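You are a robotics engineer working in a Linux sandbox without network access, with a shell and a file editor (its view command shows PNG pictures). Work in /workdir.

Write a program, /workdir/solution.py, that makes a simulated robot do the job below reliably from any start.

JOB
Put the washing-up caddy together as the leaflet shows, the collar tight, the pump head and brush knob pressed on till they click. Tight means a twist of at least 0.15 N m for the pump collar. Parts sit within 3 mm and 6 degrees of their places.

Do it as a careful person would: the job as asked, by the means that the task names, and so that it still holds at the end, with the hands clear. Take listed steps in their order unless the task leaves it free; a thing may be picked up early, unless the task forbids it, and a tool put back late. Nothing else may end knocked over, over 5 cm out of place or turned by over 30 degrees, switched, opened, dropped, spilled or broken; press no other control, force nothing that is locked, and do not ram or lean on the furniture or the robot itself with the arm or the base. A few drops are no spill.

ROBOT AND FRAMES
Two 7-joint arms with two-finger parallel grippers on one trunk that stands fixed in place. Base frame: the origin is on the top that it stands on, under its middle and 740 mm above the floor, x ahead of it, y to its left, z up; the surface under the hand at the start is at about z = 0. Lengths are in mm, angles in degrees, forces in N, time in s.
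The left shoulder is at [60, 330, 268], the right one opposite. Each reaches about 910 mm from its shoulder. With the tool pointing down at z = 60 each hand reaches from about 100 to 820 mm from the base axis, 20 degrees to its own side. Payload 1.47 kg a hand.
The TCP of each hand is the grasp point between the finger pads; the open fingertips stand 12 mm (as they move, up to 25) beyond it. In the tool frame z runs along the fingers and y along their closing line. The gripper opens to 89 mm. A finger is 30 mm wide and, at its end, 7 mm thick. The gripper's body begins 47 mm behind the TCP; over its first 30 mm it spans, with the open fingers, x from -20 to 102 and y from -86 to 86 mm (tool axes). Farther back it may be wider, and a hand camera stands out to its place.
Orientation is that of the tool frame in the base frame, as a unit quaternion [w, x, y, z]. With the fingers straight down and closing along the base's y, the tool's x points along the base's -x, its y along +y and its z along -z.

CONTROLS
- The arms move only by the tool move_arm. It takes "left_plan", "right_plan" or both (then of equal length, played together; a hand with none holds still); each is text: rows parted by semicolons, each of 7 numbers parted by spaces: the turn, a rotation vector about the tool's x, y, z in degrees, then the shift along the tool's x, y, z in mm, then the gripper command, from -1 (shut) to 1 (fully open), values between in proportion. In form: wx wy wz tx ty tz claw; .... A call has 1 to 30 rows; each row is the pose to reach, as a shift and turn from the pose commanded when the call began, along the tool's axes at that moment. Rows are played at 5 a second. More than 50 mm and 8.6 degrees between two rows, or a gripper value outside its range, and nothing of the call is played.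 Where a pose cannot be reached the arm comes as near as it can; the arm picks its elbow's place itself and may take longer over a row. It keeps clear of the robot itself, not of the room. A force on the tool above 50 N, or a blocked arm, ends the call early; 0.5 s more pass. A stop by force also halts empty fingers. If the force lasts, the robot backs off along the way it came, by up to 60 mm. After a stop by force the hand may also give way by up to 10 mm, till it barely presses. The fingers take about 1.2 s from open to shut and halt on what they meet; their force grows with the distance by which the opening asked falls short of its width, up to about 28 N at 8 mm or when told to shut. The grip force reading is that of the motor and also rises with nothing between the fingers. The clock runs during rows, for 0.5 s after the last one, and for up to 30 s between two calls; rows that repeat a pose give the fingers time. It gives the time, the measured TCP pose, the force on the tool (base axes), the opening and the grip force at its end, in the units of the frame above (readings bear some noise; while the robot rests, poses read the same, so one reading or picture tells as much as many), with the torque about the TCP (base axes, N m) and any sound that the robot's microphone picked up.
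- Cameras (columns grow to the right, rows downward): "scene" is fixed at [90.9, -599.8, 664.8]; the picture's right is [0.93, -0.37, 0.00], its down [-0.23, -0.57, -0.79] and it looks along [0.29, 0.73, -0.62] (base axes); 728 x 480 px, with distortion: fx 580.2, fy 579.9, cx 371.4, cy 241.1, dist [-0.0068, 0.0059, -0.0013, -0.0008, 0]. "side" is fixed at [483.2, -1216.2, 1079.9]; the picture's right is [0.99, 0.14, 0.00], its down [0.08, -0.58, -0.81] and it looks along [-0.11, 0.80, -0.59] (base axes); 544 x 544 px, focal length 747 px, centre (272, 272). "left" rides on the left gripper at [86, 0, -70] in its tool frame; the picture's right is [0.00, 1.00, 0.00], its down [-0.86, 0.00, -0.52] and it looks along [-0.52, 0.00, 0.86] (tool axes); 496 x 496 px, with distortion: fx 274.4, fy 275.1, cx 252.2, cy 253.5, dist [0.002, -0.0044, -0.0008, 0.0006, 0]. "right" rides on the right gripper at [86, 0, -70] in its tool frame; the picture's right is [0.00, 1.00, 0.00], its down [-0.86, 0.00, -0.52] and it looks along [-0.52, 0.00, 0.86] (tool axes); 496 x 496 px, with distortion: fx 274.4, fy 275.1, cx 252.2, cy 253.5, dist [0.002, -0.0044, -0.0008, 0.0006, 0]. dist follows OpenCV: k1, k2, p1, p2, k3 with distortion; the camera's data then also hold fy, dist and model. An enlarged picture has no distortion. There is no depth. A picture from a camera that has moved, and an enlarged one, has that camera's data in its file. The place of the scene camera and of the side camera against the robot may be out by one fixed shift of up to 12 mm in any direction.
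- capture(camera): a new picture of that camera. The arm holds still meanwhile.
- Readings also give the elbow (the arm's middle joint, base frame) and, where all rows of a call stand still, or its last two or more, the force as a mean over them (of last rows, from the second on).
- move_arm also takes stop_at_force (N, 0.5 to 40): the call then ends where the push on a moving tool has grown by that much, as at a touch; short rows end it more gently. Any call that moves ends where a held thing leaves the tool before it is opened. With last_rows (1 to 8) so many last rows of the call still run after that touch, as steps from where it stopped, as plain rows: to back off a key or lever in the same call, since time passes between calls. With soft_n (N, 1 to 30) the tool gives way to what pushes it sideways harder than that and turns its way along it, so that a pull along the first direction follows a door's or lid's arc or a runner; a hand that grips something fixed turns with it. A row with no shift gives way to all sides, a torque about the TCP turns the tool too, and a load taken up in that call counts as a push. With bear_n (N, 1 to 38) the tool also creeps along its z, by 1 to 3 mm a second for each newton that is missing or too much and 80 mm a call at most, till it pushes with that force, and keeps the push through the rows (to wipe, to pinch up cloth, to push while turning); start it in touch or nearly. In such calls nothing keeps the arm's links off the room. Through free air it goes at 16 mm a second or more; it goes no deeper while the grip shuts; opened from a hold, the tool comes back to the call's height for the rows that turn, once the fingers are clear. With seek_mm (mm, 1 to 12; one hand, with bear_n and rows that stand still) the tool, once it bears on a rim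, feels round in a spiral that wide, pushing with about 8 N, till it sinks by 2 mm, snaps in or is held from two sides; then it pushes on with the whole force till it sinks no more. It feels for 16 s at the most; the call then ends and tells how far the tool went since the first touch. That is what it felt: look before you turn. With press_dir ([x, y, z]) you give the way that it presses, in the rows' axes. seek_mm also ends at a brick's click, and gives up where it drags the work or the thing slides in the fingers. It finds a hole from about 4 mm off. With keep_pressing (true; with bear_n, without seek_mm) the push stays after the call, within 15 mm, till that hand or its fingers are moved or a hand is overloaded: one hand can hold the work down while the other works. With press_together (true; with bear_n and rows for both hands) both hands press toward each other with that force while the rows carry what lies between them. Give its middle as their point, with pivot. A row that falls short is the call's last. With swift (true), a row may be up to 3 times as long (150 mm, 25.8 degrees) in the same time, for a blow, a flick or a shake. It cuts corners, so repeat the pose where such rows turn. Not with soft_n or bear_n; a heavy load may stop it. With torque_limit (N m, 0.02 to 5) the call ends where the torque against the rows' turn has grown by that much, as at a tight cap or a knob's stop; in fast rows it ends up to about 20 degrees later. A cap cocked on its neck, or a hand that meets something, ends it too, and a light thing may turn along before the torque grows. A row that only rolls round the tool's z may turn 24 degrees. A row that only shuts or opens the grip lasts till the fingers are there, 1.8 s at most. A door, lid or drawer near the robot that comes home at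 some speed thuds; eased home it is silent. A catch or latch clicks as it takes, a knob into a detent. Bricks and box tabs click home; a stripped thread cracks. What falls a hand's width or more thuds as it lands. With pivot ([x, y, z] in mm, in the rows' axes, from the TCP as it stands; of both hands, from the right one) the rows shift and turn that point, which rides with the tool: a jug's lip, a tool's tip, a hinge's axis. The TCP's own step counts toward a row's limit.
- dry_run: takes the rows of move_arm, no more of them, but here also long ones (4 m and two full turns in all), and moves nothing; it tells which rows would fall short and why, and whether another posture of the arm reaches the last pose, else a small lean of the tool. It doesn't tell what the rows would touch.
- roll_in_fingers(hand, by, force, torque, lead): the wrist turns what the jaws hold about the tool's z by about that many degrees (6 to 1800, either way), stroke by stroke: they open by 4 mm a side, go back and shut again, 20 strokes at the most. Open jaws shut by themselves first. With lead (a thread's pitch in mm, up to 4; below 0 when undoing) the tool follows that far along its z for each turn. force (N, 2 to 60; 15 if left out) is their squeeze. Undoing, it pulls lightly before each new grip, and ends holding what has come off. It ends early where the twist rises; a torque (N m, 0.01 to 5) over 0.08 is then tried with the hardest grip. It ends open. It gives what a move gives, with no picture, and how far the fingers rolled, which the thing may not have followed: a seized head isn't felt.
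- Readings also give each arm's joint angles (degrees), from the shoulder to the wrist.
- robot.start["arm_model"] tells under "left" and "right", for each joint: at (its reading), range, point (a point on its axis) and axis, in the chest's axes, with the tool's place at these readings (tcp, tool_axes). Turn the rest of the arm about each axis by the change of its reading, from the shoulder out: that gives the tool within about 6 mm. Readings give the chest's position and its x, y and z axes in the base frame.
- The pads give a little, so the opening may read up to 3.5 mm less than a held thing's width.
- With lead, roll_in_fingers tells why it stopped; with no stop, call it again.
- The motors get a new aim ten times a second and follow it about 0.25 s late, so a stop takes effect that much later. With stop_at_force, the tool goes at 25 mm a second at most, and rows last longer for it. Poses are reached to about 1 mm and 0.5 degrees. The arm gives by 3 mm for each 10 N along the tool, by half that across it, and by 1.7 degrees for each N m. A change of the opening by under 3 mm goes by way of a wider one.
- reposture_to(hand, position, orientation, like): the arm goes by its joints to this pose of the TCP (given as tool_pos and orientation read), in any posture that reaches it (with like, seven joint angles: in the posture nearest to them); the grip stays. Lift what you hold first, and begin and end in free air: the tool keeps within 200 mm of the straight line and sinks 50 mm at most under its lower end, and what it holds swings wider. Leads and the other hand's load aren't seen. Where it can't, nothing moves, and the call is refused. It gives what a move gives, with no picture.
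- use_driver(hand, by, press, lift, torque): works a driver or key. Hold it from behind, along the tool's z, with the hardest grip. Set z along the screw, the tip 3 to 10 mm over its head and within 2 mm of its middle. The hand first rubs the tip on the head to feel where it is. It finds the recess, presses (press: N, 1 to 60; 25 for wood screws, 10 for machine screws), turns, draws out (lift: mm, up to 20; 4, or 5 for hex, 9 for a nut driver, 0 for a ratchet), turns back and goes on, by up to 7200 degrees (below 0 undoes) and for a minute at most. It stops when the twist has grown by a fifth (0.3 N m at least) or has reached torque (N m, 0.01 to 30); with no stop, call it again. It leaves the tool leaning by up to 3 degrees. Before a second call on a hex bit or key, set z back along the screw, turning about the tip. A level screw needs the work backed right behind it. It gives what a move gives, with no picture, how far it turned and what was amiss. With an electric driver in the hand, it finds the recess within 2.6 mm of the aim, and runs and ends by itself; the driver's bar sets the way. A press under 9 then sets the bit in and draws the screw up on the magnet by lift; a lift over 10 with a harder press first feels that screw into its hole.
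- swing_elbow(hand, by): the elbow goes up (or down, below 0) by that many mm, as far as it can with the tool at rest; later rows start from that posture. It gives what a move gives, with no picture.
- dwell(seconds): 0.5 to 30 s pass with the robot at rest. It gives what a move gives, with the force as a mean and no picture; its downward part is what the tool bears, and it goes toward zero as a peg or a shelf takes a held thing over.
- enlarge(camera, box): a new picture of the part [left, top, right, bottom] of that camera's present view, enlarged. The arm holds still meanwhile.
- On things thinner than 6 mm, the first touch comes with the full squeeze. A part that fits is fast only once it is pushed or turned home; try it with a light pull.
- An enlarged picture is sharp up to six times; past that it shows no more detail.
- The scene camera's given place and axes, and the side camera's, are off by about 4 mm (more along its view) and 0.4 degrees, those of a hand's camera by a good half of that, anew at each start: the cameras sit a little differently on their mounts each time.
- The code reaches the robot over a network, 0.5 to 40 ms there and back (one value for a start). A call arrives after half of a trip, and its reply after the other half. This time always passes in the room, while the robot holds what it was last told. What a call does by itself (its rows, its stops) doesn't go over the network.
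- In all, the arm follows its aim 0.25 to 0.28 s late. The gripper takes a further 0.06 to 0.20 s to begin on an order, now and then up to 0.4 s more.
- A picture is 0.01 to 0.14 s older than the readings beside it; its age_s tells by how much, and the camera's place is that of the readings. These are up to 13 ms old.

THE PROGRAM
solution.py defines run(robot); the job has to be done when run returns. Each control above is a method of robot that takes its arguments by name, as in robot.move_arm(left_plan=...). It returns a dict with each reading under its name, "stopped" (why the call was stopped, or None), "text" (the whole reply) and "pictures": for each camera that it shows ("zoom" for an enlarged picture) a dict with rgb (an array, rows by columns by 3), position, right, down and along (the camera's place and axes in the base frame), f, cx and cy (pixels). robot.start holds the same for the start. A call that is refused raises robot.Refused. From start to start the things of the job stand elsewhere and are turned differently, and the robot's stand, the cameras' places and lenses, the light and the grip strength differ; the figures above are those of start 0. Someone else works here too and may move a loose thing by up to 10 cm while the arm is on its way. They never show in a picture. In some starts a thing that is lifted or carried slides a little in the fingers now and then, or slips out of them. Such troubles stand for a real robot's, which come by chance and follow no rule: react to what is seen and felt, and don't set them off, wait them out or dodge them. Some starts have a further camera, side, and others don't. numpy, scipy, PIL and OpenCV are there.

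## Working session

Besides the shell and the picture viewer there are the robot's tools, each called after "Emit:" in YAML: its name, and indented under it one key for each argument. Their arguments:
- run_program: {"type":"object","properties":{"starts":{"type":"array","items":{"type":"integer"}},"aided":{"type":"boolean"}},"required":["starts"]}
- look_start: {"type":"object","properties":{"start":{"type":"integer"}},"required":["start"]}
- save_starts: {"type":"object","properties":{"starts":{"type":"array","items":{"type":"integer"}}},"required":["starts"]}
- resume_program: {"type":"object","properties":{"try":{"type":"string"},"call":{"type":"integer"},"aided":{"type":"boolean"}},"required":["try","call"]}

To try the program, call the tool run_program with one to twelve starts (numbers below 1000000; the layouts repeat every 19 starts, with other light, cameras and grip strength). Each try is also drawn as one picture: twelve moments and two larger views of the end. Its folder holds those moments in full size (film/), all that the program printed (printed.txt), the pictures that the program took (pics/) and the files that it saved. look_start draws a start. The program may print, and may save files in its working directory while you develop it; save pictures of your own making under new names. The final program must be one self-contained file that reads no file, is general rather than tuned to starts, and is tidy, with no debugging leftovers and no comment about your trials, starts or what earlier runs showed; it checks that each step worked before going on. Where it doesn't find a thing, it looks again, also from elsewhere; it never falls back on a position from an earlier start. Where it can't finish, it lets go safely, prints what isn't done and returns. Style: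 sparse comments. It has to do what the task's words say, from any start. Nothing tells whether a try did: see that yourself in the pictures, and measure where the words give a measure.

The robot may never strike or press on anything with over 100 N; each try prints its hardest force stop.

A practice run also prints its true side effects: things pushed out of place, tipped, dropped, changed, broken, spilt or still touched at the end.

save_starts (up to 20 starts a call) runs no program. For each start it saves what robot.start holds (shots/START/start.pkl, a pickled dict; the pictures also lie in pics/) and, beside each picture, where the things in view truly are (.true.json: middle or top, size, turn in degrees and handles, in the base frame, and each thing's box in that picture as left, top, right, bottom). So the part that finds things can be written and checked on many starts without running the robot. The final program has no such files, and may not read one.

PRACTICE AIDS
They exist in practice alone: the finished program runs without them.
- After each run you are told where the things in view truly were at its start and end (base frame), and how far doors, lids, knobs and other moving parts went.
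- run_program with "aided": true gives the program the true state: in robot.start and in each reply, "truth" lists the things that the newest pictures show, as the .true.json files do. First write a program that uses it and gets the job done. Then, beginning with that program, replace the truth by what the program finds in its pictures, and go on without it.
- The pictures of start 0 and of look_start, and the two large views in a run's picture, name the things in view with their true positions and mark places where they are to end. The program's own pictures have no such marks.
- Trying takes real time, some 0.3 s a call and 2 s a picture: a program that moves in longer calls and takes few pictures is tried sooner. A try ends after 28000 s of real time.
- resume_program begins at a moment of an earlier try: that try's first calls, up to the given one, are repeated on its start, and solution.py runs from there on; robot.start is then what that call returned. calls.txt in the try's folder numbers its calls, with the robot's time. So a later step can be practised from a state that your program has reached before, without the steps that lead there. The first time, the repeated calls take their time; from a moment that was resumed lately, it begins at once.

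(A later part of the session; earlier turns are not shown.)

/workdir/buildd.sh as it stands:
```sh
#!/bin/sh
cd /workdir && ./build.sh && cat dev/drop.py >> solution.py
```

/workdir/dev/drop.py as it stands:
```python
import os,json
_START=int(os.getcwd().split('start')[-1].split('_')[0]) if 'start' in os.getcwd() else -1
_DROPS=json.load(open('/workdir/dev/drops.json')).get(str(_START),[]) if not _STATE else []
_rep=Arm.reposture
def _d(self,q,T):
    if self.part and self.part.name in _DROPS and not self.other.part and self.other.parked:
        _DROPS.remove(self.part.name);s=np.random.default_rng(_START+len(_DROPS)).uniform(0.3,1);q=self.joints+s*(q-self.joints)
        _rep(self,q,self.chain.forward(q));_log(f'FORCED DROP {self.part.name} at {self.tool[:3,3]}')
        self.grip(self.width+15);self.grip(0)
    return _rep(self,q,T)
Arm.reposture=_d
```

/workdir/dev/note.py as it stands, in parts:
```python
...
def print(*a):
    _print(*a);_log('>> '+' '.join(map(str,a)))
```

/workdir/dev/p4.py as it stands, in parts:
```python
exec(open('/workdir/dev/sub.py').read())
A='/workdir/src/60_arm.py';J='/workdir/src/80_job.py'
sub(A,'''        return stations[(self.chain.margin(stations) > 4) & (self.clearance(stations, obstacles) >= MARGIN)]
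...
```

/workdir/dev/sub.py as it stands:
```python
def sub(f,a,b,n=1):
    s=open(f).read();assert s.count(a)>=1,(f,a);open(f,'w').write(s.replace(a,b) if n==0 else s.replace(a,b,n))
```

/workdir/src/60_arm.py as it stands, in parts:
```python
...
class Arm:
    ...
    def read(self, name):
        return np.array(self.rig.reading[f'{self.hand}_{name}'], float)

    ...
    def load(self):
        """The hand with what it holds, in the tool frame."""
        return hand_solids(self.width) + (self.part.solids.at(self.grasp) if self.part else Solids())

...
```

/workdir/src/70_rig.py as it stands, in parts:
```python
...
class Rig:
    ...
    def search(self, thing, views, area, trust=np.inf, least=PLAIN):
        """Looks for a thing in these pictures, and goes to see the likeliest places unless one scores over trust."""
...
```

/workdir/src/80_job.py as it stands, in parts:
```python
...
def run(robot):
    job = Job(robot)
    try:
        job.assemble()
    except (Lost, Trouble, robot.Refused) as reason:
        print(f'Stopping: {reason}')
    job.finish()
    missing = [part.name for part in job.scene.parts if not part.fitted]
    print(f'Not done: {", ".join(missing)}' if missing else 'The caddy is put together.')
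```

Emit:
run_program:
  starts: [50,51,52,53,54,55]

```text
start 50: the program ran to its end; ended at 732 s after 380 calls; force stops 0; side effects: none; picture: runs/034_start50/film.png
truly, at the start (base frame, mm): caddy base middle [216.0, -76.0, 18.0], turned -45.0 degrees; square soap bottle middle [135.0, 243.0, 26.0], turned -60.0 degrees; soap pump middle [351.0, 133.0, 74.0], turned -92.0 degrees; sponge grate middle [231.0, -349.0, 40.0], turned 90.0 degrees; brush head middle [305.0, -276.0, 44.0], turned -88.0 degrees; cloth rail middle [371.0, -313.0, 67.0], turned 2.0 degrees; pump collar middle [230.0, 97.0, 23.0], turned -107.0 degrees; pump head middle [278.0, 305.0, 12.0], turned 97.0 degrees; brush knob middle [334.0, -358.0, 43.0], turned -76.0 degrees; yellow baby t-shirt middle [373.0, -529.0, 23.0], its own corners (two of the hem, then the upper outer ends) [[429.0, -578.0, 35.0], [277.0, -580.0, 2.0], [359.0, -434.0, 1.0], [448.0, -561.0, 27.0]], the middle of its top edge [440.0, -575.0, 2.0], 25% lying open; rail packing middle [291.0, -316.0, 12.0], turned -88.0 degrees; leaflet middle [540.0, -129.0, 133.0], turned -93.0 degrees; pump packing middle [297.0, 174.0, 24.0], turned -92.0 degrees
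truly, at the end (base frame, mm): caddy base middle [216.0, -76.0, 18.0], turned -45.0 degrees; square soap bottle middle [152.0, -26.0, 59.0], turned 45.0 degrees; soap pump middle [152.0, -26.0, 77.0], turned -95.0 degrees; sponge grate middle [209.0, -82.0, 37.0], turned 135.0 degrees; brush head middle [266.0, -138.0, 43.0], turned -26.0 degrees; cloth rail middle [265.0, -69.0, 76.0], turned 45.0 degrees; pump collar middle [152.0, -26.0, 103.0], turned -90.0 degrees; pump head middle [159.0, -32.0, 136.0], turned -44.0 degrees; brush knob middle [266.0, -138.0, 73.0], turned -77.0 degrees; yellow baby t-shirt middle [373.0, -529.0, 23.0], its own corners (two of the hem, then the upper outer ends) [[429.0, -578.0, 35.0], [277.0, -580.0, 2.0], [359.0, -434.0, 1.0], [448.0, -561.0, 27.0]], the middle of its top edge [440.0, -575.0, 2.0], 25% lying open; red baby t-shirt middle [373.0, 417.0, 20.0], its own corners (two of the hem, then the upper outer ends) [[329.0, 438.0, 1.0], [361.0, 434.0, 2.0], [311.0, 447.0, 3.0], [404.0, 363.0, 1.0]], the middle of its top edge [380.0, 486.0, 2.0], 28% lying open; rail packing middle [291.0, -316.0, 12.0], turned -88.0 degrees
Trying again: the fingers did not close on the part
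The caddy is put together.

start 51: the program ran to its end; ended at 598 s after 300 calls; force stops 0; side effects: none; picture: runs/034_start51/film.png
truly, at the start (base frame, mm): caddy base middle [393.0, 40.0, 18.0], turned -117.0 degrees; square soap bottle middle [230.0, 95.0, 48.0], turned -92.0 degrees; soap pump middle [407.0, 240.0, 74.0], turned -93.0 degrees; sponge grate middle [288.0, -260.0, 40.0], turned 175.0 degrees; brush head middle [371.0, -178.0, 44.0], turned -97.0 degrees; cloth rail middle [431.0, -225.0, 67.0], turned -7.0 degrees; pump collar middle [351.0, 297.0, 23.0], turned 126.0 degrees; pump head middle [311.0, 379.0, 12.0], turned -99.0 degrees; brush knob middle [362.0, -257.0, 43.0], turned -97.0 degrees; rail packing middle [352.0, -215.0, 12.0], turned -97.0 degrees; leaflet middle [608.0, 24.0, 133.0], turned -90.0 degrees; pump packing middle [354.0, 283.0, 24.0], turned -93.0 degrees; yellow baby t-shirt middle [423.0, -429.0, 23.0], its own corners (two of the hem, then the upper outer ends) [[479.0, -478.0, 35.0], [327.0, -480.0, 2.0], [409.0, -334.0, 1.0], [498.0, -461.0, 27.0]], the middle of its top edge [490.0, -475.0, 2.0], 25% lying open; red baby t-shirt middle [423.0, 517.0, 20.0], its own corners (two of the hem, then the upper outer ends) [[379.0, 538.0, 1.0], [411.0, 534.0, 2.0], [361.0, 547.0, 3.0], [453.0, 463.0, 1.0]], the middle of its top edge [430.0, 586.0, 2.0], 28% lying open
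truly, at the end (base frame, mm): caddy base middle [393.0, 40.0, 18.0], turned -117.0 degrees; square soap bottle middle [421.0, 115.0, 59.0], turned -117.0 degrees; soap pump middle [421.0, 115.0, 77.0], turned -105.0 degrees; sponge grate middle [385.0, 43.0, 37.0], turned -117.0 degrees; brush head middle [348.0, -28.0, 43.0], turned -48.0 degrees; cloth rail middle [413.0, -5.0, 76.0], turned -27.0 degrees; pump collar middle [421.0, 115.0, 103.0], turned 7.0 degrees; pump head middle [417.0, 106.0, 136.0], turned -118.0 degrees; brush knob middle [348.0, -28.0, 73.0], turned -89.0 degrees; red baby t-shirt middle [423.0, 517.0, 20.0], its own corners (two of the hem, then the upper outer ends) [[379.0, 538.0, 1.0], [411.0, 534.0, 2.0], [361.0, 547.0, 3.0], [453.0, 463.0, 1.0]], the middle of its top edge [430.0, 586.0, 2.0], 28% lying open; yellow baby t-shirt middle [423.0, -429.0, 23.0], its own corners (two of the hem, then the upper outer ends) [[479.0, -478.0, 35.0], [327.0, -480.0, 2.0], [409.0, -334.0, 1.0], [498.0, -461.0, 27.0]], the middle of its top edge [490.0, -475.0, 2.0], 25% lying open; pump packing middle [354.0, 283.0, 24.0], turned -93.0 degrees
Trying again: the grate slipped out of the fingers
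The caddy is put together.

start 52: the program ran to its end; ended at 529 s after 276 calls; force stops 0; side effects: none; picture: runs/034_start52/film.png
truly, at the start (base frame, mm): caddy base middle [337.0, 73.0, 18.0], turned -87.0 degrees; square soap bottle middle [455.0, 81.0, 48.0], turned 167.0 degrees; soap pump middle [425.0, 278.0, 74.0], turned -86.0 degrees; sponge grate middle [273.0, -170.0, 40.0], turned -92.0 degrees; brush head middle [354.0, -134.0, 44.0], turned -92.0 degrees; cloth rail middle [418.0, -176.0, 67.0], turned -2.0 degrees; pump collar middle [235.0, 13.0, 9.0], turned 103.0 degrees; pump head middle [219.0, 243.0, 12.0], turned -112.0 degrees; brush knob middle [351.0, -214.0, 43.0], turned -92.0 degrees; rail packing middle [338.0, -173.0, 12.0], turned -92.0 degrees; pump packing middle [367.0, 314.0, 24.0], turned -86.0 degrees; leaflet middle [609.0, 46.0, 133.0], turned -90.0 degrees; yellow baby t-shirt middle [423.0, -379.0, 23.0], its own corners (two of the hem, then the upper outer ends) [[479.0, -428.0, 35.0], [327.0, -430.0, 2.0], [409.0, -284.0, 1.0], [498.0, -411.0, 27.0]], the middle of its top edge [490.0, -425.0, 2.0], 25% lying open
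truly, at the end (base frame, mm): caddy base middle [337.0, 73.0, 18.0], turned -87.0 degrees; square soap bottle middle [324.0, 153.0, 59.0], turned 93.0 degrees; soap pump middle [323.0, 154.0, 77.0], turned -81.0 degrees; sponge grate middle [328.0, 72.0, 37.0], turned 93.0 degrees; brush head middle [333.0, -8.0, 43.0], turned -73.0 degrees; cloth rail middle [377.0, 46.0, 76.0], turned 3.0 degrees; pump collar middle [324.0, 153.0, 103.0], turned 104.0 degrees; pump head middle [324.0, 144.0, 136.0], turned -87.0 degrees; brush knob middle [333.0, -8.0, 73.0], turned -88.0 degrees; red baby t-shirt middle [423.0, 567.0, 20.0], its own corners (two of the hem, then the upper outer ends) [[379.0, 588.0, 1.0], [411.0, 584.0, 2.0], [361.0, 597.0, 3.0], [453.0, 513.0, 1.0]], the middle of its top edge [430.0, 636.0, 2.0], 28% lying open; yellow baby t-shirt middle [423.0, -379.0, 23.0], its own corners (two of the hem, then the upper outer ends) [[479.0, -428.0, 35.0], [327.0, -430.0, 2.0], [409.0, -284.0, 1.0], [498.0, -411.0, 27.0]], the middle of its top edge [490.0, -425.0, 2.0], 25% lying open; pump packing middle [367.0, 314.0, 24.0], turned -86.0 degrees
The caddy is put together.

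start 53: the program ran to its end; ended at 570 s after 293 calls; force stops 0; side effects: none; picture: runs/034_start53/film.png
truly, at the start (base frame, mm): caddy base middle [234.0, 3.0, 18.0], turned 18.0 degrees; square soap bottle middle [307.0, 293.0, 62.0], turned 162.0 degrees; soap pump middle [360.0, 230.0, 74.0], turned -90.0 degrees; sponge grate middle [229.0, -193.0, 40.0], turned -98.0 degrees; brush head middle [314.0, -166.0, 44.0], turned -98.0 degrees; cloth rail middle [373.0, -215.0, 67.0], turned -8.0 degrees; pump collar middle [157.0, 195.0, 9.0], turned 81.0 degrees; pump head middle [301.0, 198.0, 26.0], turned -79.0 degrees; brush knob middle [318.0, -255.0, 43.0], turned -103.0 degrees; rail packing middle [294.0, -203.0, 12.0], turned -98.0 degrees; leaflet middle [545.0, 40.0, 133.0], turned -86.0 degrees; pump packing middle [305.0, 270.0, 24.0], turned -90.0 degrees; yellow baby t-shirt middle [373.0, -429.0, 23.0], its own corners (two of the hem, then the upper outer ends) [[429.0, -478.0, 35.0], [277.0, -480.0, 2.0], [359.0, -334.0, 1.0], [448.0, -461.0, 27.0]], the middle of its top edge [440.0, -475.0, 2.0], 25% lying open
truly, at the end (base frame, mm): caddy base middle [234.0, 3.0, 18.0], turned 18.0 degrees; square soap bottle middle [161.0, -30.0, 59.0], turned -162.0 degrees; soap pump middle [161.0, -30.0, 77.0], turned -102.0 degrees; sponge grate middle [237.0, -7.0, 37.0], turned -162.0 degrees; brush head middle [313.0, 18.0, 43.0], turned -94.0 degrees; cloth rail middle [251.0, 49.0, 76.0], turned -72.0 degrees; pump collar middle [161.0, -30.0, 103.0], turned 83.0 degrees; pump head middle [170.0, -27.0, 136.0], turned 19.0 degrees; brush knob middle [313.0, 18.0, 73.0], turned -100.0 degrees; red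 baby t-shirt middle [373.0, 517.0, 20.0], its own corners (two of the hem, then the upper outer ends) [[329.0, 538.0, 1.0], [361.0, 534.0, 2.0], [311.0, 547.0, 3.0], [403.0, 463.0, 1.0]], the middle of its top edge [380.0, 586.0, 2.0], 28% lying open; yellow baby t-shirt middle [373.0, -429.0, 23.0], its own corners (two of the hem, then the upper outer ends) [[429.0, -478.0, 35.0], [277.0, -480.0, 2.0], [359.0, -334.0, 1.0], [448.0, -461.0, 27.0]], the middle of its top edge [440.0, -475.0, 2.0], 25% lying open; pump packing middle [305.0, 270.0, 24.0], turned -90.0 degrees
The caddy is put together.

start 54: the program ran to its end; ended at 651 s after 328 calls; force stops 0; side effects: none; picture: runs/034_start54/film.png
truly, at the start (base frame, mm): caddy base middle [347.0, 91.0, 18.0], turned 14.0 degrees; square soap bottle middle [156.0, 408.0, 26.0], turned -11.0 degrees; soap pump middle [410.0, 330.0, 74.0], turned -90.0 degrees; sponge grate middle [255.0, -102.0, 40.0], turned -96.0 degrees; brush head middle [339.0, -71.0, 44.0], turned -96.0 degrees; cloth rail middle [399.0, -117.0, 67.0], turned -6.0 degrees; pump collar middle [335.0, 247.0, 9.0], turned -74.0 degrees; pump head middle [336.0, 402.0, 26.0], turned -90.0 degrees; brush knob middle [334.0, -178.0, 43.0], turned 15.0 degrees; rail packing middle [319.0, -109.0, 12.0], turned -96.0 degrees; pump packing middle [355.0, 370.0, 24.0], turned -90.0 degrees; leaflet middle [596.0, 97.0, 133.0], turned -88.0 degrees; yellow baby t-shirt middle [423.0, -329.0, 23.0], its own corners (two of the hem, then the upper outer ends) [[479.0, -378.0, 35.0], [327.0, -380.0, 2.0], [409.0, -234.0, 1.0], [498.0, -361.0, 27.0]], the middle of its top edge [489.0, -375.0, 2.0], 25% lying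 open
truly, at the end (base frame, mm): caddy base middle [347.0, 91.0, 18.0], turned 14.0 degrees; square soap bottle middle [271.0, 63.0, 59.0], turned -76.0 degrees; soap pump middle [271.0, 63.0, 77.0], turned -94.0 degrees; sponge grate middle [350.0, 82.0, 37.0], turned -166.0 degrees; brush head middle [427.0, 101.0, 43.0], turned -69.0 degrees; cloth rail middle [367.0, 136.0, 76.0], turned -76.0 degrees; pump collar middle [271.0, 63.0, 103.0], turned -77.0 degrees; pump head middle [280.0, 65.0, 136.0], turned 13.0 degrees; brush knob middle [427.0, 101.0, 73.0], turned 14.0 degrees; red baby t-shirt middle [423.0, 617.0, 20.0], its own corners (two of the hem, then the upper outer ends) [[379.0, 638.0, 1.0], [411.0, 634.0, 2.0], [361.0, 647.0, 3.0], [453.0, 563.0, 1.0]], the middle of its top edge [430.0, 686.0, 2.0], 28% lying open; pump packing middle [355.0, 370.0, 24.0], turned -90.0 degrees; yellow baby t-shirt middle [423.0, -329.0, 23.0], its own corners (two of the hem, then the upper outer ends) [[479.0, -378.0, 35.0], [327.0, -380.0, 2.0], [409.0, -234.0, 1.0], [498.0, -361.0, 27.0]], the middle of its top edge [489.0, -375.0, 2.0], 25% lying open
Trying again: the fingers did not close on the part
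The caddy is put together.

start 55: the program ran to its end; ended at 562 s after 283 calls; force stops 0; side effects: none; picture: runs/034_start55/film.png
truly, at the start (base frame, mm): caddy base middle [240.0, -28.0, 18.0], turned 4.0 degrees; square soap bottle middle [443.0, 156.0, 48.0], turned 145.0 degrees; soap pump middle [388.0, 242.0, 74.0], turned -93.0 degrees; sponge grate middle [299.0, -232.0, 40.0], turned -90.0 degrees; brush head middle [379.0, -192.0, 44.0], turned -90.0 degrees; cloth rail middle [444.0, -231.0, 67.0], turned 0.0 degrees; pump collar middle [438.0, 233.0, 23.0], turned -177.0 degrees; pump head middle [225.0, 131.0, 12.0], turned 138.0 degrees; brush knob middle [394.0, -276.0, 43.0], turned 150.0 degrees; rail packing middle [364.0, -232.0, 12.0], turned -90.0 degrees; leaflet middle [615.0, 30.0, 133.0], turned -90.0 degrees; yellow baby t-shirt middle [423.0, -429.0, 23.0], its own corners (two of the hem, then the upper outer ends) [[479.0, -478.0, 35.0], [327.0, -480.0, 2.0], [409.0, -334.0, 1.0], [498.0, -461.0, 27.0]], the middle of its top edge [490.0, -475.0, 2.0], 25% lying open; pump packing middle [336.0, 285.0, 24.0], turned -93.0 degrees
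truly, at the end (base frame, mm): caddy base middle [240.0, -27.0, 18.0], turned 3.0 degrees; square soap bottle middle [161.0, -41.0, 59.0], turned 94.0 degrees; soap pump middle [161.0, -41.0, 77.0], turned -107.0 degrees; sponge grate middle [240.0, -37.0, 37.0], turned -176.0 degrees; brush head middle [321.0, -31.0, 43.0], turned -86.0 degrees; cloth rail middle [268.0, 11.0, 76.0], turned 93.0 degrees; pump collar middle [161.0, -41.0, 103.0], turned 106.0 degrees; pump head middle [170.0, -40.0, 136.0], turned 4.0 degrees; brush knob middle [321.0, -31.0, 73.0], turned 152.0 degrees; red baby t-shirt middle [423.0, 517.0, 20.0], its own corners (two of the hem, then the upper outer ends) [[379.0, 538.0, 1.0], [411.0, 534.0, 2.0], [361.0, 547.0, 3.0], [453.0, 463.0, 1.0]], the middle of its top edge [430.0, 586.0, 2.0], 28% lying open; yellow baby t-shirt middle [423.0, -429.0, 23.0], its own corners (two of the hem, then the upper outer ends) [[479.0, -478.0, 35.0], [327.0, -480.0, 2.0], [409.0, -334.0, 1.0], [498.0, -461.0, 27.0]], the middle of its top edge [490.0, -475.0, 2.0], 25% lying open; pump packing middle [335.0, 285.0, 24.0], turned -93.0 degrees
The caddy is put together.
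```

```bash
cd /workdir; ls runs/034_start50 | grep -v "pkl$"; for s in 50 54; do grep -B3 -A8 "did not close" runs/034_start$s/notes.txt | cut -c1-170; done; for s in 50 54; do k=$(grep -B1 "did not close" runs/034_start$s/notes.txt | head -1 | cut -d' ' -f2 | tr -d c); sed -n "$k,$((k+7))p" runs/034_start$s/trace.txt | cut -c1-200; done
```

```text
calls.txt
film
film.png
notes.txt
pics
printed.txt
solution.py
trace.txt
#28 c137 534s verify pump 0.69 d[ 0.4  0.9 -0.9] r[ 0.3  0.1 -0. ]
#29 c137 534s pick collar 4.80 [229.1  97.2 110. ] z[   0    0 -100] x45 right w32.2 tilt0 c30
#30 c146 555s take collar 0.75 [230.   97.1  14. ] z[  0   0 100] x0
>> Trying again: the fingers did not close on the part
#31 c160 587s search collar 0.81 [285.  127.7  14. ] z[  0   0 100] x0
#32 c165 604s confirm collar 0.83 [284.8 127.8  14. ] z[  0   0 100] x-3
#33 c165 604s pick collar 4.80 [284.8 127.8 110.1] z[   0    0 -100] x12 left w32.2 tilt0 c37
#34 c168 614s take collar 0.79 [284.5 127.4  14. ] z[  0   0 100] x-7
#35 c184 660s parent pump 0.64 d[-0.3 -0.1 -0. ] r[-0. -0.  0.]
#36 c184 660s in hand collar 0.69 d[0.1 0.6 0.1] r[ 0.1 -0.  -0. ]
#37 c186 679s lowered collar -0.57 d[ 0.2 -0.3 -0.6] r[ 0.3 -0.   0. ] 
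#38 c190 691s verify collar 0.77 d[ 0.4  0.5 -0.7] r[ 0.1  0.  -0. ]
#50 c215 838s verify grate 0.68 d[ 0.7 -0.8 -0.6] r[-0.8 -0.2  0.1]
#51 c215 838s pick brush head 0.00 [338.  -70.1 133.5] z[   0    0 -100] x-31 left w47 tilt0 c25
#52 c221 856s take brush head 0.48 [338.3 -70.6  24. ] z[  0   0 100] x-1
>> Trying again: the fingers did not close on the part
#53 c235 897s search brush head 0.56 [286.6 -67.6  24. ] z[  0   0 100] x-4
#54 c240 923s confirm brush head 0.51 [286.7 -67.4  24. ] z[  0   0 100] x0
#55 c240 923s pick brush head 0.00 [286.7 -67.4 133.5] z[   0    0 -100] x15 right w47 tilt0 c35
#56 c243 939s take brush head 0.56 [286.8 -67.9  24. ] z[  0   0 100] x-1
#57 c257 986s parent base 0.56 d[ 0.5 -0.1 -0. ] r[-0.  0. -0.]
#58 c257 986s in hand brush head 0.64 d[0.1 0.2 0.3] r[-0.2  0.6  0. ]
#59 c259 996s lowered brush head 0.20 d[ 0.4 -0.5  0.2] r[0.1 0.2 0.1] 
#60 c263 1004s verify brush head 0.65 d[ 0.4 -0.3  0.4] r[ 0.1  0.5 -0. ]
c146 enlarge camera=right box=[202 190 304 292]
c147 move_arm  | r [230.4, 97.7, 71.2] w45.9 F[0.4, 0.4, -0.8]
c148 move_arm stop_at_force=5 | r [229.7, 97.8, 40.3] w45.9 F[-0.9, 0.5, -0.2]
c149 move_arm  | r [229.7, 97.9, 40.4] w0.1 F[-0.1, 0.7, 0.3]
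c150 move_arm  | r [229.7, 97.9, 40.4] w45.7 F[-0.6, 0.5, 0.0]
c151 move_arm  | r [229.7, 97.0, 120.7] w45.7 F[-0.6, 0.9, -0.1]
c152 reposture_to hand=right like=[ 41.  -6.  -6. 126.   1.  60.  44.] | r [415.5, -82.5, 216.1] w45.7 F[-0.2, 0.9, -0.1]
c153 reposture_to hand=right like=[  4. -19.  -3. 123.   0.  75.  66.] | r [443.5, -322.3, 303.6] w45.7 F[-0.2, -0.2, 0.7]
c221 enlarge camera=left box=[182 168 324 310]
c222 move_arm  | l [338.4, -70.3, 95.7] w60.5 F[0.2, -1.1, 0.4]
c223 move_arm stop_at_force=5 | l [338.6, -70.6, 63.1] w60.5 F[-0.9, -0.4, -0.5]
c224 move_arm  | l [338.6, -70.6, 63.5] w0.1 F[0.5, 0.6, 0.3]
c225 move_arm  | l [338.6, -70.6, 63.4] w60.7 F[0.4, -0.2, 0.5]
c226 move_arm  | l [338.5, -70.0, 143.6] w60.7 F[0.2, -0.2, -0.3]
c227 reposture_to hand=left like=[ 32.  -4.  -7. 120.   1.  64.  44.] | l [462.1, 133.1, 236.0] w60.7 F[-0.1, 0.6, 0.5]
c228 reposture_to hand=left like=[ -0. -18.  -4. 121.   1.  77.  66.] | l [446.9, 351.6, 315.2] w60.7 F[-0.1, -0.8, 0.5]
```

Emit:
run_program:
  starts: [56,57,58,59,60,61]

```text
start 56: the program ran to its end; ended at 588 s after 311 calls; force stops 0; side effects: none; picture: runs/035_start56/film.png
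truly, at the start (base frame, mm): caddy base middle [212.0, 24.0, 18.0], turned 169.0 degrees; square soap bottle middle [150.0, 270.0, 48.0], turned -128.0 degrees; soap pump middle [361.0, 230.0, 74.0], turned -90.0 degrees; sponge grate middle [217.0, -231.0, 40.0], turned -91.0 degrees; brush head middle [296.0, -212.0, 44.0], turned 73.0 degrees; cloth rail middle [362.0, -235.0, 67.0], turned -1.0 degrees; pump collar middle [383.0, -1.0, 9.0], turned -157.0 degrees; pump head middle [265.0, 207.0, 26.0], turned -13.0 degrees; brush knob middle [296.0, -273.0, 43.0], turned -91.0 degrees; leaflet middle [535.0, 51.0, 133.0], turned -89.0 degrees; pump packing middle [305.0, 270.0, 24.0], turned -90.0 degrees; yellow baby t-shirt middle [373.0, -430.0, 23.0], its own corners (two of the hem, then the upper outer ends) [[429.0, -478.0, 35.0], [277.0, -480.0, 2.0], [359.0, -334.0, 1.0], [448.0, -461.0, 27.0]], the middle of its top edge [439.0, -475.0, 2.0], 25% lying open; rail packing middle [282.0, -233.0, 12.0], turned -91.0 degrees
truly, at the end (base frame, mm): caddy base middle [212.0, 24.0, 18.0], turned 169.0 degrees; square soap bottle middle [293.0, 19.0, 59.0], turned -101.0 degrees; soap pump middle [293.0, 18.0, 77.0], turned -137.0 degrees; sponge grate middle [214.0, 32.0, 37.0], turned -11.0 degrees; brush head middle [136.0, 48.0, 43.0], turned 91.0 degrees; cloth rail middle [176.0, -7.0, 76.0], turned 80.0 degrees; pump collar middle [293.0, 19.0, 103.0], turned 92.0 degrees; pump head middle [284.0, 20.0, 136.0], turned 169.0 degrees; brush knob middle [136.0, 48.0, 73.0], turned -41.0 degrees; red baby t-shirt middle [373.0, 517.0, 20.0], its own corners (two of the hem, then the upper outer ends) [[329.0, 538.0, 1.0], [361.0, 534.0, 2.0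], [311.0, 547.0, 3.0], [404.0, 463.0, 1.0]], the middle of its top edge [381.0, 586.0, 2.0], 28% lying open; yellow baby t-shirt middle [373.0, -430.0, 23.0], its own corners (two of the hem, then the upper outer ends) [[429.0, -478.0, 35.0], [277.0, -480.0, 2.0], [359.0, -334.0, 1.0], [448.0, -461.0, 27.0]], the middle of its top edge [439.0, -475.0, 2.0], 25% lying open; pump packing middle [305.0, 270.0, 24.0], turned -90.0 degrees
Trying again: the knob slipped out of the fingers
Trying again: the right arm was stopped on its way: stopped (right hand): the held thing left the tool; the commanded pose is now the measured one
The caddy is put together.

start 57: the program ran to its end; ended at 632 s after 315 calls; force stops 0; side effects: none; picture: runs/035_start57/film.png
truly, at the start (base frame, mm): caddy base middle [212.0, 70.0, 18.0], turned 131.0 degrees; square soap bottle middle [464.0, 155.0, 48.0], turned 136.0 degrees; soap pump middle [411.0, 280.0, 74.0], turned -90.0 degrees; sponge grate middle [308.0, -220.0, 40.0], turned -84.0 degrees; brush head middle [386.0, -136.0, 44.0], turned -94.0 degrees; cloth rail middle [448.0, -180.0, 67.0], turned -4.0 degrees; pump collar middle [401.0, 416.0, 16.0], turned 165.0 degrees; pump head middle [285.0, 442.0, 12.0], turned -94.0 degrees; brush knob middle [390.0, -235.0, 43.0], turned 160.0 degrees; pump packing middle [355.0, 320.0, 24.0], turned -90.0 degrees; rail packing middle [368.0, -175.0, 12.0], turned -94.0 degrees; leaflet middle [615.0, 80.0, 133.0], turned -90.0 degrees; yellow baby t-shirt middle [423.0, -380.0, 23.0], its own corners (two of the hem, then the upper outer ends) [[479.0, -428.0, 35.0], [327.0, -430.0, 2.0], [409.0, -284.0, 1.0], [498.0, -411.0, 27.0]],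 the middle of its top edge [489.0, -425.0, 2.0], 25% lying open; red baby t-shirt middle [423.0, 567.0, 20.0], its own corners (two of the hem, then the upper outer ends) [[379.0, 588.0, 1.0], [411.0, 584.0, 2.0], [361.0, 597.0, 3.0], [454.0, 513.0, 1.0]], the middle of its top edge [431.0, 636.0, 2.0], 28% lying open
truly, at the end (base frame, mm): caddy base middle [212.0, 70.0, 18.0], turned 131.0 degrees; square soap bottle middle [272.0, 16.0, 59.0], turned 131.0 degrees; soap pump middle [271.0, 16.0, 77.0], turned -109.0 degrees; sponge grate middle [219.0, 77.0, 37.0], turned -49.0 degrees; brush head middle [167.0, 136.0, 43.0], turned -65.0 degrees; cloth rail middle [165.0, 69.0, 76.0], turned 41.0 degrees; pump collar middle [272.0, 16.0, 103.0], turned -34.0 degrees; pump head middle [266.0, 23.0, 137.0], turned 130.0 degrees; brush knob middle [167.0, 136.0, 73.0], turned 159.0 degrees; red baby t-shirt middle [423.0, 566.0, 19.0], its own corners (two of the hem, then the upper outer ends) [[379.0, 588.0, 1.0], [411.0, 584.0, 2.0], [361.0, 597.0, 3.0], [454.0, 513.0, 1.0]], the middle of its top edge [431.0, 635.0, 2.0], 28% lying open; yellow baby t-shirt middle [423.0, -380.0, 23.0], its own corners (two of the hem, then the upper outer ends) [[479.0, -428.0, 35.0], [327.0, -430.0, 2.0], [409.0, -284.0, 1.0], [498.0, -411.0, 27.0]], the middle of its top edge [489.0, -425.0, 2.0], 25% lying open; pump packing middle [355.0, 320.0, 24.0], turned -90.0 degrees
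Trying again: the bottle is not where it was
The caddy is put together.

start 58: the program ran to its end; ended at 556 s after 289 calls; force stops 0; side effects: none; picture: runs/035_start58/film.png
truly, at the start (base frame, mm): caddy base middle [217.0, -26.0, 18.0], turned -170.0 degrees; square soap bottle middle [338.0, 326.0, 62.0], turned -179.0 degrees; soap pump middle [360.0, 230.0, 74.0], turned -90.0 degrees; sponge grate middle [236.0, -219.0, 40.0], turned -86.0 degrees; brush head middle [313.0, -174.0, 44.0], turned -86.0 degrees; cloth rail middle [381.0, -209.0, 67.0], turned 4.0 degrees; pump collar middle [253.0, 193.0, 23.0], turned 91.0 degrees; pump head middle [307.0, 268.0, 26.0], turned 172.0 degrees; brush knob middle [319.0, -253.0, 43.0], turned -86.0 degrees; leaflet middle [548.0, 72.0, 133.0], turned -94.0 degrees; pump packing middle [305.0, 270.0, 24.0], turned -90.0 degrees; rail packing middle [301.0, -214.0, 12.0], turned -86.0 degrees; yellow baby t-shirt middle [373.0, -429.0, 23.0], its own corners (two of the hem, then the upper outer ends) [[429.0, -478.0, 35.0], [277.0, -480.0, 2.0], [359.0, -334.0, 1.0], [448.0, -461.0, 27.0]], the middle of its top edge [440.0, -475.0, 2.0], 25% lying open
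truly, at the end (base frame, mm): caddy base middle [217.0, -26.0, 18.0], turned -170.0 degrees; square soap bottle middle [293.0, -2.0, 59.0], turned 100.0 degrees; soap pump middle [293.0, -2.0, 77.0], turned -87.0 degrees; sponge grate middle [214.0, -18.0, 37.0], turned -170.0 degrees; brush head middle [136.0, -32.0, 43.0], turned -93.0 degrees; cloth rail middle [194.0, -69.0, 76.0], turned -79.0 degrees; pump collar middle [293.0, -2.0, 103.0], turned 73.0 degrees; pump head middle [284.0, -4.0, 137.0], turned -170.0 degrees; brush knob middle [136.0, -32.0, 73.0], turned -91.0 degrees; red baby t-shirt middle [373.0, 517.0, 20.0], its own corners (two of the hem, then the upper outer ends) [[329.0, 538.0, 1.0], [361.0, 534.0, 2.0], [311.0, 547.0, 3.0], [403.0, 463.0, 1.0]], the middle of its top edge [380.0, 586.0, 2.0], 28% lying open; yellow baby t-shirt middle [373.0, -429.0, 23.0], its own corners (two of the hem, then the upper outer ends) [[429.0, -478.0, 35.0], [277.0, -480.0, 2.0], [359.0, -334.0, 1.0], [448.0, -461.0, 27.0]], the middle of its top edge [440.0, -475.0, 2.0], 25% lying open; pump packing middle [305.0, 270.0, 24.0], turned -90.0 degrees
The caddy is put together.

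start 59: the program ran to its end; ended at 679 s after 343 calls; force stops 0; side effects: none; picture: runs/035_start59/film.png
truly, at the start (base frame, mm): caddy base middle [330.0, -13.0, 18.0], turned -87.0 degrees; square soap bottle middle [152.0, 173.0, 48.0], turned 6.0 degrees; soap pump middle [369.0, 189.0, 74.0], turned -92.0 degrees; sponge grate middle [257.0, -280.0, 40.0], turned 21.0 degrees; brush head middle [354.0, -205.0, 44.0], turned 54.0 degrees; cloth rail middle [408.0, -259.0, 67.0], turned 2.0 degrees; pump collar middle [307.0, 365.0, 9.0], turned -15.0 degrees; pump head middle [217.0, -72.0, 12.0], turned 134.0 degrees; brush knob middle [345.0, -302.0, 43.0], turned -88.0 degrees; rail packing middle [328.0, -263.0, 12.0], turned -88.0 degrees; leaflet middle [558.0, 56.0, 133.0], turned -87.0 degrees; pump packing middle [316.0, 232.0, 24.0], turned -92.0 degrees; yellow baby t-shirt middle [373.0, -479.0, 23.0], its own corners (two of the hem, then the upper outer ends) [[429.0, -528.0, 35.0], [277.0, -530.0, 2.0], [359.0, -384.0, 1.0], [448.0, -511.0, 27.0]], the middle of its top edge [440.0, -525.0, 2.0], 25% lying open
truly, at the end (base frame, mm): caddy base middle [330.0, -13.0, 18.0], turned -87.0 degrees; square soap bottle middle [317.0, 67.0, 59.0], turned 93.0 degrees; soap pump middle [317.0, 67.0, 77.0], turned -87.0 degrees; sponge grate middle [321.0, -12.0, 37.0], turned -88.0 degrees; brush head middle [325.0, -93.0, 43.0], turned 12.0 degrees; cloth rail middle [369.0, -40.0, 76.0], turned -177.0 degrees; pump collar middle [317.0, 67.0, 103.0], turned 151.0 degrees; pump head middle [318.0, 58.0, 136.0], turned -87.0 degrees; brush knob middle [325.0, -93.0, 73.0], turned -87.0 degrees; yellow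 baby t-shirt middle [373.0, -479.0, 23.0], its own corners (two of the hem, then the upper outer ends) [[429.0, -528.0, 35.0], [277.0, -530.0, 2.0], [359.0, -384.0, 1.0], [448.0, -511.0, 27.0]], the middle of its top edge [440.0, -525.0, 2.0], 25% lying open; red baby t-shirt middle [373.0, 467.0, 19.0], its own corners (two of the hem, then the upper outer ends) [[329.0, 488.0, 1.0], [361.0, 484.0, 2.0], [311.0, 497.0, 3.0], [404.0, 413.0, 1.0]], the middle of its top edge [380.0, 536.0, 2.0], 28% lying open; rail packing middle [328.0, -263.0, 12.0], turned -88.0 degrees
The caddy is put together.

start 60: the program ran to its end; ended at 623 s after 322 calls; force stops 0; side effects: none; picture: runs/035_start60/film.png
truly, at the start (base frame, mm): caddy base middle [258.0, 7.0, 18.0], turned -9.0 degrees; square soap bottle middle [352.0, 273.0, 62.0], turned 72.0 degrees; soap pump middle [422.0, 199.0, 74.0], turned -81.0 degrees; sponge grate middle [296.0, -275.0, 40.0], turned -91.0 degrees; brush head middle [377.0, -237.0, 44.0], turned -91.0 degrees; cloth rail middle [441.0, -278.0, 67.0], turned -1.0 degrees; pump collar middle [270.0, 245.0, 23.0], turned 174.0 degrees; pump head middle [488.0, 11.0, 12.0], turned 81.0 degrees; brush knob middle [375.0, -338.0, 43.0], turned 138.0 degrees; pump packing middle [361.0, 230.0, 24.0], turned -81.0 degrees; leaflet middle [615.0, -20.0, 133.0], turned -90.0 degrees; rail packing middle [361.0, -276.0, 12.0], turned -91.0 degrees; red baby t-shirt middle [423.0, 467.0, 20.0], its own corners (two of the hem, then the upper outer ends) [[379.0, 488.0, 1.0], [411.0, 484.0, 2.0], [361.0, 497.0, 3.0], [454.0, 413.0, 1.0]], the middle of its top edge [431.0, 536.0, 2.0], 28% lying open
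truly, at the end (base frame, mm): caddy base middle [258.0, 7.0, 18.0], turned -9.0 degrees; square soap bottle middle [177.0, 11.0, 59.0], turned -9.0 degrees; soap pump middle [178.0, 11.0, 77.0], turned -93.0 degrees; sponge grate middle [257.0, -2.0, 37.0], turned 171.0 degrees; brush head middle [336.0, -16.0, 43.0], turned -86.0 degrees; cloth rail middle [294.0, 40.0, 76.0], turned 81.0 degrees; pump collar middle [177.0, 11.0, 103.0], turned 115.0 degrees; pump head middle [187.0, 9.0, 136.0], turned -9.0 degrees; brush knob middle [336.0, -16.0, 73.0], turned 143.0 degrees; yellow baby t-shirt middle [423.0, -480.0, 23.0], its own corners (two of the hem, then the upper outer ends) [[479.0, -528.0, 35.0], [327.0, -530.0, 2.0], [409.0, -384.0, 1.0], [498.0, -511.0, 27.0]], the middle of its top edge [489.0, -525.0, 2.0], 25% lying open; red baby t-shirt middle [423.0, 467.0, 20.0], its own corners (two of the hem, then the upper outer ends) [[379.0, 488.0, 1.0], [411.0, 484.0, 2.0], [361.0, 497.0, 3.0], [454.0, 413.0, 1.0]], the middle of its top edge [431.0, 536.0, 2.0], 28% lying open; rail packing middle [361.0, -276.0, 12.0], turned -91.0 degrees
The caddy is put together.

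start 61: the program ran to its end; ended at 616 s after 323 calls; force stops 0; side effects: none; picture: runs/035_start61/film.png
truly, at the start (base frame, mm): caddy base middle [255.0, 19.0, 18.0], turned -2.0 degrees; square soap bottle middle [209.0, 269.0, 48.0], turned -95.0 degrees; soap pump middle [408.0, 233.0, 74.0], turned -87.0 degrees; sponge grate middle [281.0, -223.0, 40.0], turned -86.0 degrees; brush head middle [358.0, -177.0, 44.0], turned -86.0 degrees; cloth rail middle [426.0, -212.0, 67.0], turned 4.0 degrees; pump collar middle [481.0, 321.0, 9.0], turned 131.0 degrees; pump head middle [284.0, 350.0, 26.0], turned 64.0 degrees; brush knob middle [391.0, -280.0, 43.0], turned 148.0 degrees; rail packing middle [346.0, -218.0, 12.0], turned -86.0 degrees; pump packing middle [351.0, 270.0, 24.0], turned -87.0 degrees; leaflet middle [592.0, 39.0, 133.0], turned -88.0 degrees
truly, at the end (base frame, mm): caddy base middle [255.0, 19.0, 18.0], turned -2.0 degrees; square soap bottle middle [175.0, 13.0, 59.0], turned -92.0 degrees; soap pump middle [174.0, 12.0, 77.0], turned -89.0 degrees; sponge grate middle [256.0, 10.0, 37.0], turned 178.0 degrees; brush head middle [335.0, 8.0, 43.0], turned -83.0 degrees; cloth rail middle [287.0, 57.0, 76.0], turned -92.0 degrees; pump collar middle [175.0, 13.0, 103.0], turned 96.0 degrees; pump head middle [184.0, 12.0, 136.0], turned -1.0 degrees; brush knob middle [335.0, 8.0, 73.0], turned 146.0 degrees; red baby t-shirt middle [423.0, 517.0, 20.0], its own corners (two of the hem, then the upper outer ends) [[379.0, 538.0, 1.0], [411.0, 534.0, 2.0], [361.0, 547.0, 3.0], [453.0, 463.0, 1.0]], the middle of its top edge [430.0, 586.0, 2.0], 28% lying open; yellow baby t-shirt middle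 [423.0, -429.0, 23.0], its own corners (two of the hem, then the upper outer ends) [[479.0, -478.0, 35.0], [327.0, -480.0, 2.0], [409.0, -334.0, 1.0], [498.0, -461.0, 27.0]], the middle of its top edge [490.0, -475.0, 2.0], 25% lying open; pump packing middle [351.0, 270.0, 24.0], turned -87.0 degrees
Trying again: the brush head is not where it was
The caddy is put together.
```

```bash
cd /workdir; for r in runs/03[45]_*; do echo "$(basename $r) snaps: $(grep -i snap $r/notes.txt | awk '{print $5}' | tr '\n' ' ') | $(grep rolled $r/notes.txt | tail -1 | cut -d' ' -f6,12-) | sounds: $(grep -o "heard: [a-z, ]*" $r/notes.txt | sort | uniq -c | tr '\n' ' ')"; done; grep -B3 -A9 "knob slipped" runs/035_start56/notes.txt | cut -c1-190; grep -n "held thing" -B3 -A2 runs/035_start56/trace.txt | cut -c1-220; grep -c . runs/035_start56/calls.txt; sed -n 1,3p runs/035_start56/calls.txt | cut -c1-200
```

```text
034_start50 snaps: knob  | 5.60  1    0 -100] x-136 the twist at the wrist rose to the torque asked for | sounds:       1 heard: snap 
034_start51 snaps: knob  | 7.50  0    2 -100] x-11 the twist at the wrist rose to the torque asked for | sounds:       1 heard: snap 
034_start52 snaps: pump knob  | 5.10  1    2 -100] x-123 the twist at the wrist rose to the torque asked for | sounds:       2 heard: snap 
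034_start53 snaps: pump knob  | 6.00 -1    0 -100] x30 the twist at the wrist rose to the torque asked for | sounds:       2 heard: snap 
034_start54 snaps: knob  | 7.00  -2   -1 -100] x-64 the twist at the wrist rose to the torque asked for | sounds:       1 heard: snap 
034_start55 snaps: pump knob  | 6.00  0   -1 -100] x-30 the twist at the wrist rose to the torque asked for | sounds:       2 heard: snap 
035_start56 snaps: pump knob  | 7.00   1   -1 -100] x-41 the twist at the wrist rose to the torque asked for | sounds:       2 heard: snap 
035_start57 snaps: knob  | 6.90  -1    1 -100] x-47 the twist at the wrist rose to the torque asked for | sounds:       1 heard: snap 
035_start58 snaps: knob  | 6.80  -1    1 -100] x-9 the twist at the wrist rose to the torque asked for | sounds:       1 heard: snap 
035_start59 snaps: knob  | 6.20   2    0 -100] x-107 the twist at the wrist rose to the torque asked for | sounds:       1 heard: snap 
035_start60 snaps: pump knob  | 6.30  -1   -1 -100] x-51 the twist at the wrist rose to the torque asked for | sounds:       2 heard: snap 
035_start61 snaps: pump knob  | 6.60   0   -1 -100] x-160 the twist at the wrist rose to the torque asked for | sounds:       2 heard: snap 
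#56 c231 781s verify brush head 0.63 d[0.1 0.7 0.1] r[-0.3 -0.1 -0. ]
#57 c231 782s pick knob 0.00 [ 296.4 -273.6  130.7] z[   0    0 -100] x17 right w36 tilt0 c29
#58 c237 794s take knob 0.56 [ 296.6 -273.6   24. ] z[  0   0 100] x2
>> Trying again: the knob slipped out of the fingers
   c243 reposture_to stopped (right hand): the held thing left the tool; the commanded pose is now the measured one []
>> Trying again: the right arm was stopped on its way: stopped (right hand): the held thing left the tool; the commanded pose is now the measured one
#59 c248 822s search knob 0.49 [169.7 -90.9  12.5] z[95 11 29] x-174
#60 c252 839s confirm knob 0.52 [169.6 -91.3  12.5] z[95 11 29] x-173
#61 c252 841s pick knob 21.00 [284.6 -78.2 118.9] z[-68  -8 -73] x7 right w36 tilt30 c66
#62 c255 855s take knob 0.51 [169.8 -91.2  12.5] z[95 10 29] x-174
#63 c267 885s parent brush head 0.68 d[-0.3 -0.2  0. ] r[0. 0. 0.]
#64 c267 885s in hand knob 0.63 d[ 0.3 -0.2 -0.4] r[-0.3 -0.8  0. ]
#65 c269 894s lowered knob 0.91 d[ 0.2 -0.2  0.9] r[ 0.2 -0.1  0.1] heard: snap
240-c240 move_arm  | r [296.4, -273.7, 61.0] w35.0 F[0.1, 0.1, 0.3]
241-c241 move_arm  | r [296.5, -274.0, 101.3] w35.0 F[-1.4, 0.9, -0.1]
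242-c242 reposture_to hand=right like=[ 38. -21.   8. 157.   1.  44.  27.] | r [283.2, -111.1, 121.5] w0.3 F[-0.5, 0.0, -0.4]
243:c243 reposture_to hand=right like=[ 26. -40.   2. 147.   1.  73.  47.] | r [283.3, -111.6, 121.4] w0.3 F[-0.1, 0.3, 0.2] STOP stopped (right hand): the held thing left the tool; the comm
244-c244 reposture_to hand=right like=[ 33. -39.  -1. 146.  -1.  72.  -8.] | r [302.6, -182.5, 251.6] w0.3 F[-0.4, 0.5, 0.1]
245-c245 enlarge camera=right box=[ 89  35 417 364]
311
1 1.0 s move_arm
2 1.9 s move_arm
3 3.8 s reposture_to
```

View /workdir/runs/035_start56/film.png

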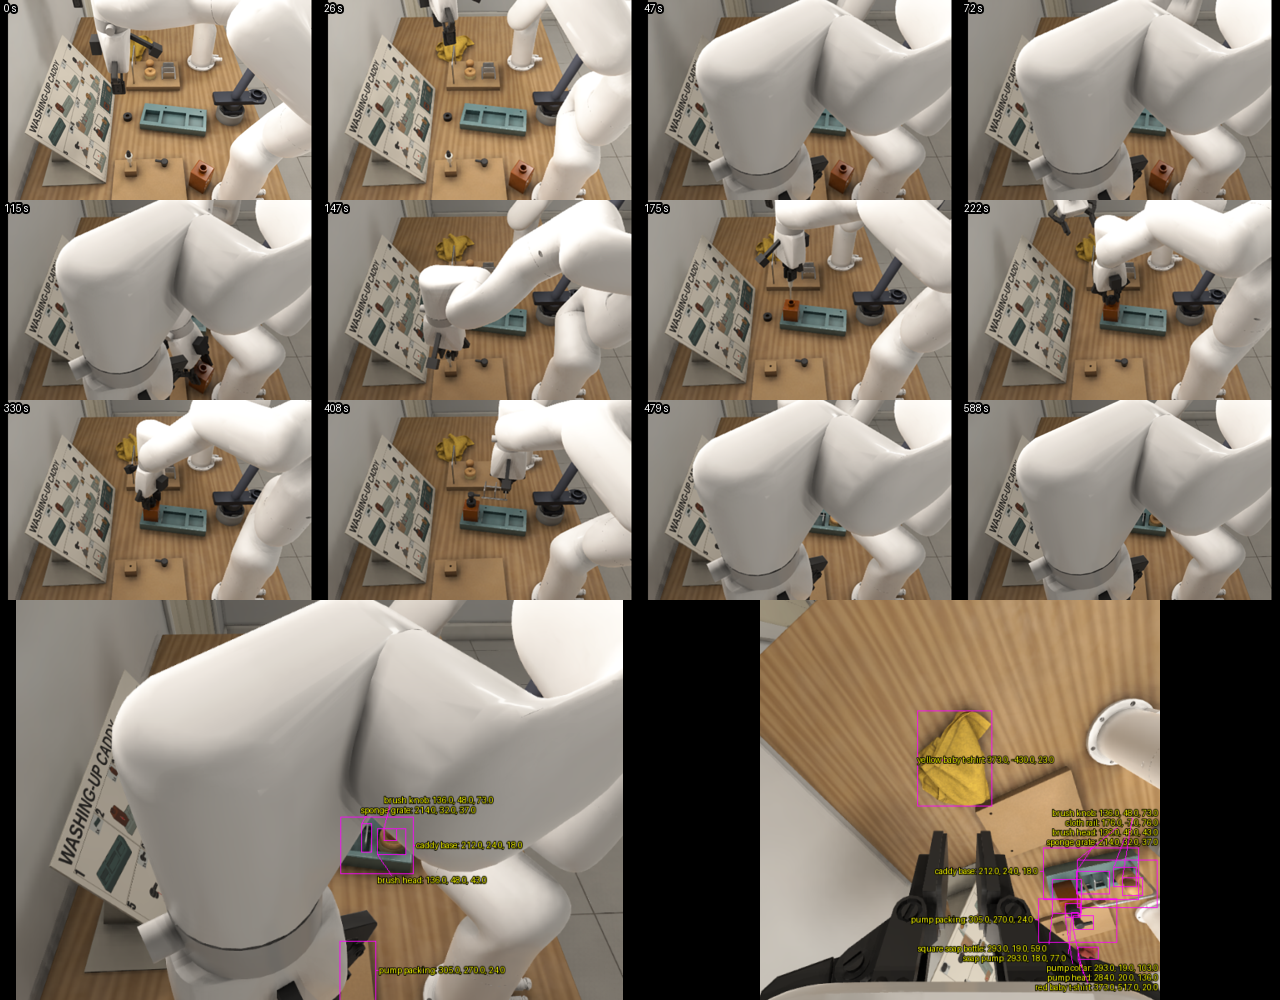

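```bash
cd /workdir && cat > dev/t39.py <<'E'
import pickle,glob,os,sys,re
for r in sorted(glob.glob('/workdir/runs/'+sys.argv[1])):
    ks=sorted(int(os.path.basename(f)[1:-4]) for f in glob.glob(r+'/s*.pkl'))
    out=[]
    for name in ('pump head','knob'):
        k=next((k for k in ks if pickle.load(open(f'{r}/s{k}.pkl','rb'))['things'][name].get('fast')),None)
        L=[l for l in open(r+'/notes.txt') if re.search(f'(take|lowered|pushed|verify|turned) {name}',l)]
        out.append(f'{name} fast@{k} '+' '.join(l.split()[3][0]+(re.search(r'd\[(.*?)\]',l)[1].split()[-1] if 'd[' in l else '') for l in L))
    print(os.path.basename(r),' | '.join(out))
E
python dev/t39.py '03[45]_*'; grep -n -i "snap\|heard" runs/035_start57/calls.txt | head -3
```

```text
034_start50 pump head fast@255 t l6. p-1.7 v0.2 v-0.3 | knob fast@337 t l0.4 v-0.1 v0.2
034_start51 pump head fast@154 t l5.6 p-1.3 v0.7 v-0.5 | knob fast@256 t l0.5 v0.4 v0.4
034_start52 pump head fast@164 t l7. p0.9 v0.3 v-0.2 | knob fast@231 t l0.4 v0.3 v-0.5
034_start53 pump head fast@173 t l5.1 p-0.1 v-0.3 v-0.2 | knob fast@252 t l0.4 v0.1 v-0.2
034_start54 pump head fast@189 t l6. p-1.6 v0.4 v-0.2 | knob fast@291 t l0.4 v0.1 v0.4
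034_start55 pump head fast@172 t l6. p0.4 v0.4 v-0.7 | knob fast@249 t l-0.1 v0.3 v-0.1
035_start56 pump head fast@180 t l5.9 p-0. v-0.1 v-0.6 | knob fast@273 t t l0.9 v0.6 v0.
035_start57 pump head fast@185 t l6. p-2.8 v0.2 v0.7 | knob fast@272 t l0.5 v0.1 v0.2
035_start58 pump head fast@164 t l6.6 p-3.4 v0.1 v-0.1 | knob fast@246 t l0.8 v0.6 v-0.3
035_start59 pump head fast@190 t l5.6 p-0.2 v-0.1 v0.3 | knob fast@295 t l0.2 v0. v-0.2
035_start60 pump head fast@180 t l6. p0.5 v0.1 v-0.2 | knob fast@262 t l0.3 v0.3 v-0.1
035_start61 pump head fast@180 t l5.5 p0.2 v0.2 v0.1 | knob fast@282 t l0.8 v0.3 v0.6
```

```bash
cd /workdir && python - <<'E'
exec(open('dev/sub.py').read())
sub('src/80_job.py',"    except (Lost, Trouble, robot.Refused) as reason:\n        print(f'Stopping: {reason}')","    except Exception as reason:\n        print(f'Stopping: {reason!r}')")
E
cat > dev/drops.json <<'E'
{"62": ["bottle", "pump", "knob", "rail"], "63": ["bottle", "pump head", "rail"], "64": ["bottle", "collar", "brush head", "rail"], "65": ["bottle", "pump head", "grate"], "66": ["pump", "collar", "knob"], "67": ["bottle", "pump", "rail"]}
E
./buildd.sh
```

```text
(no output)
```

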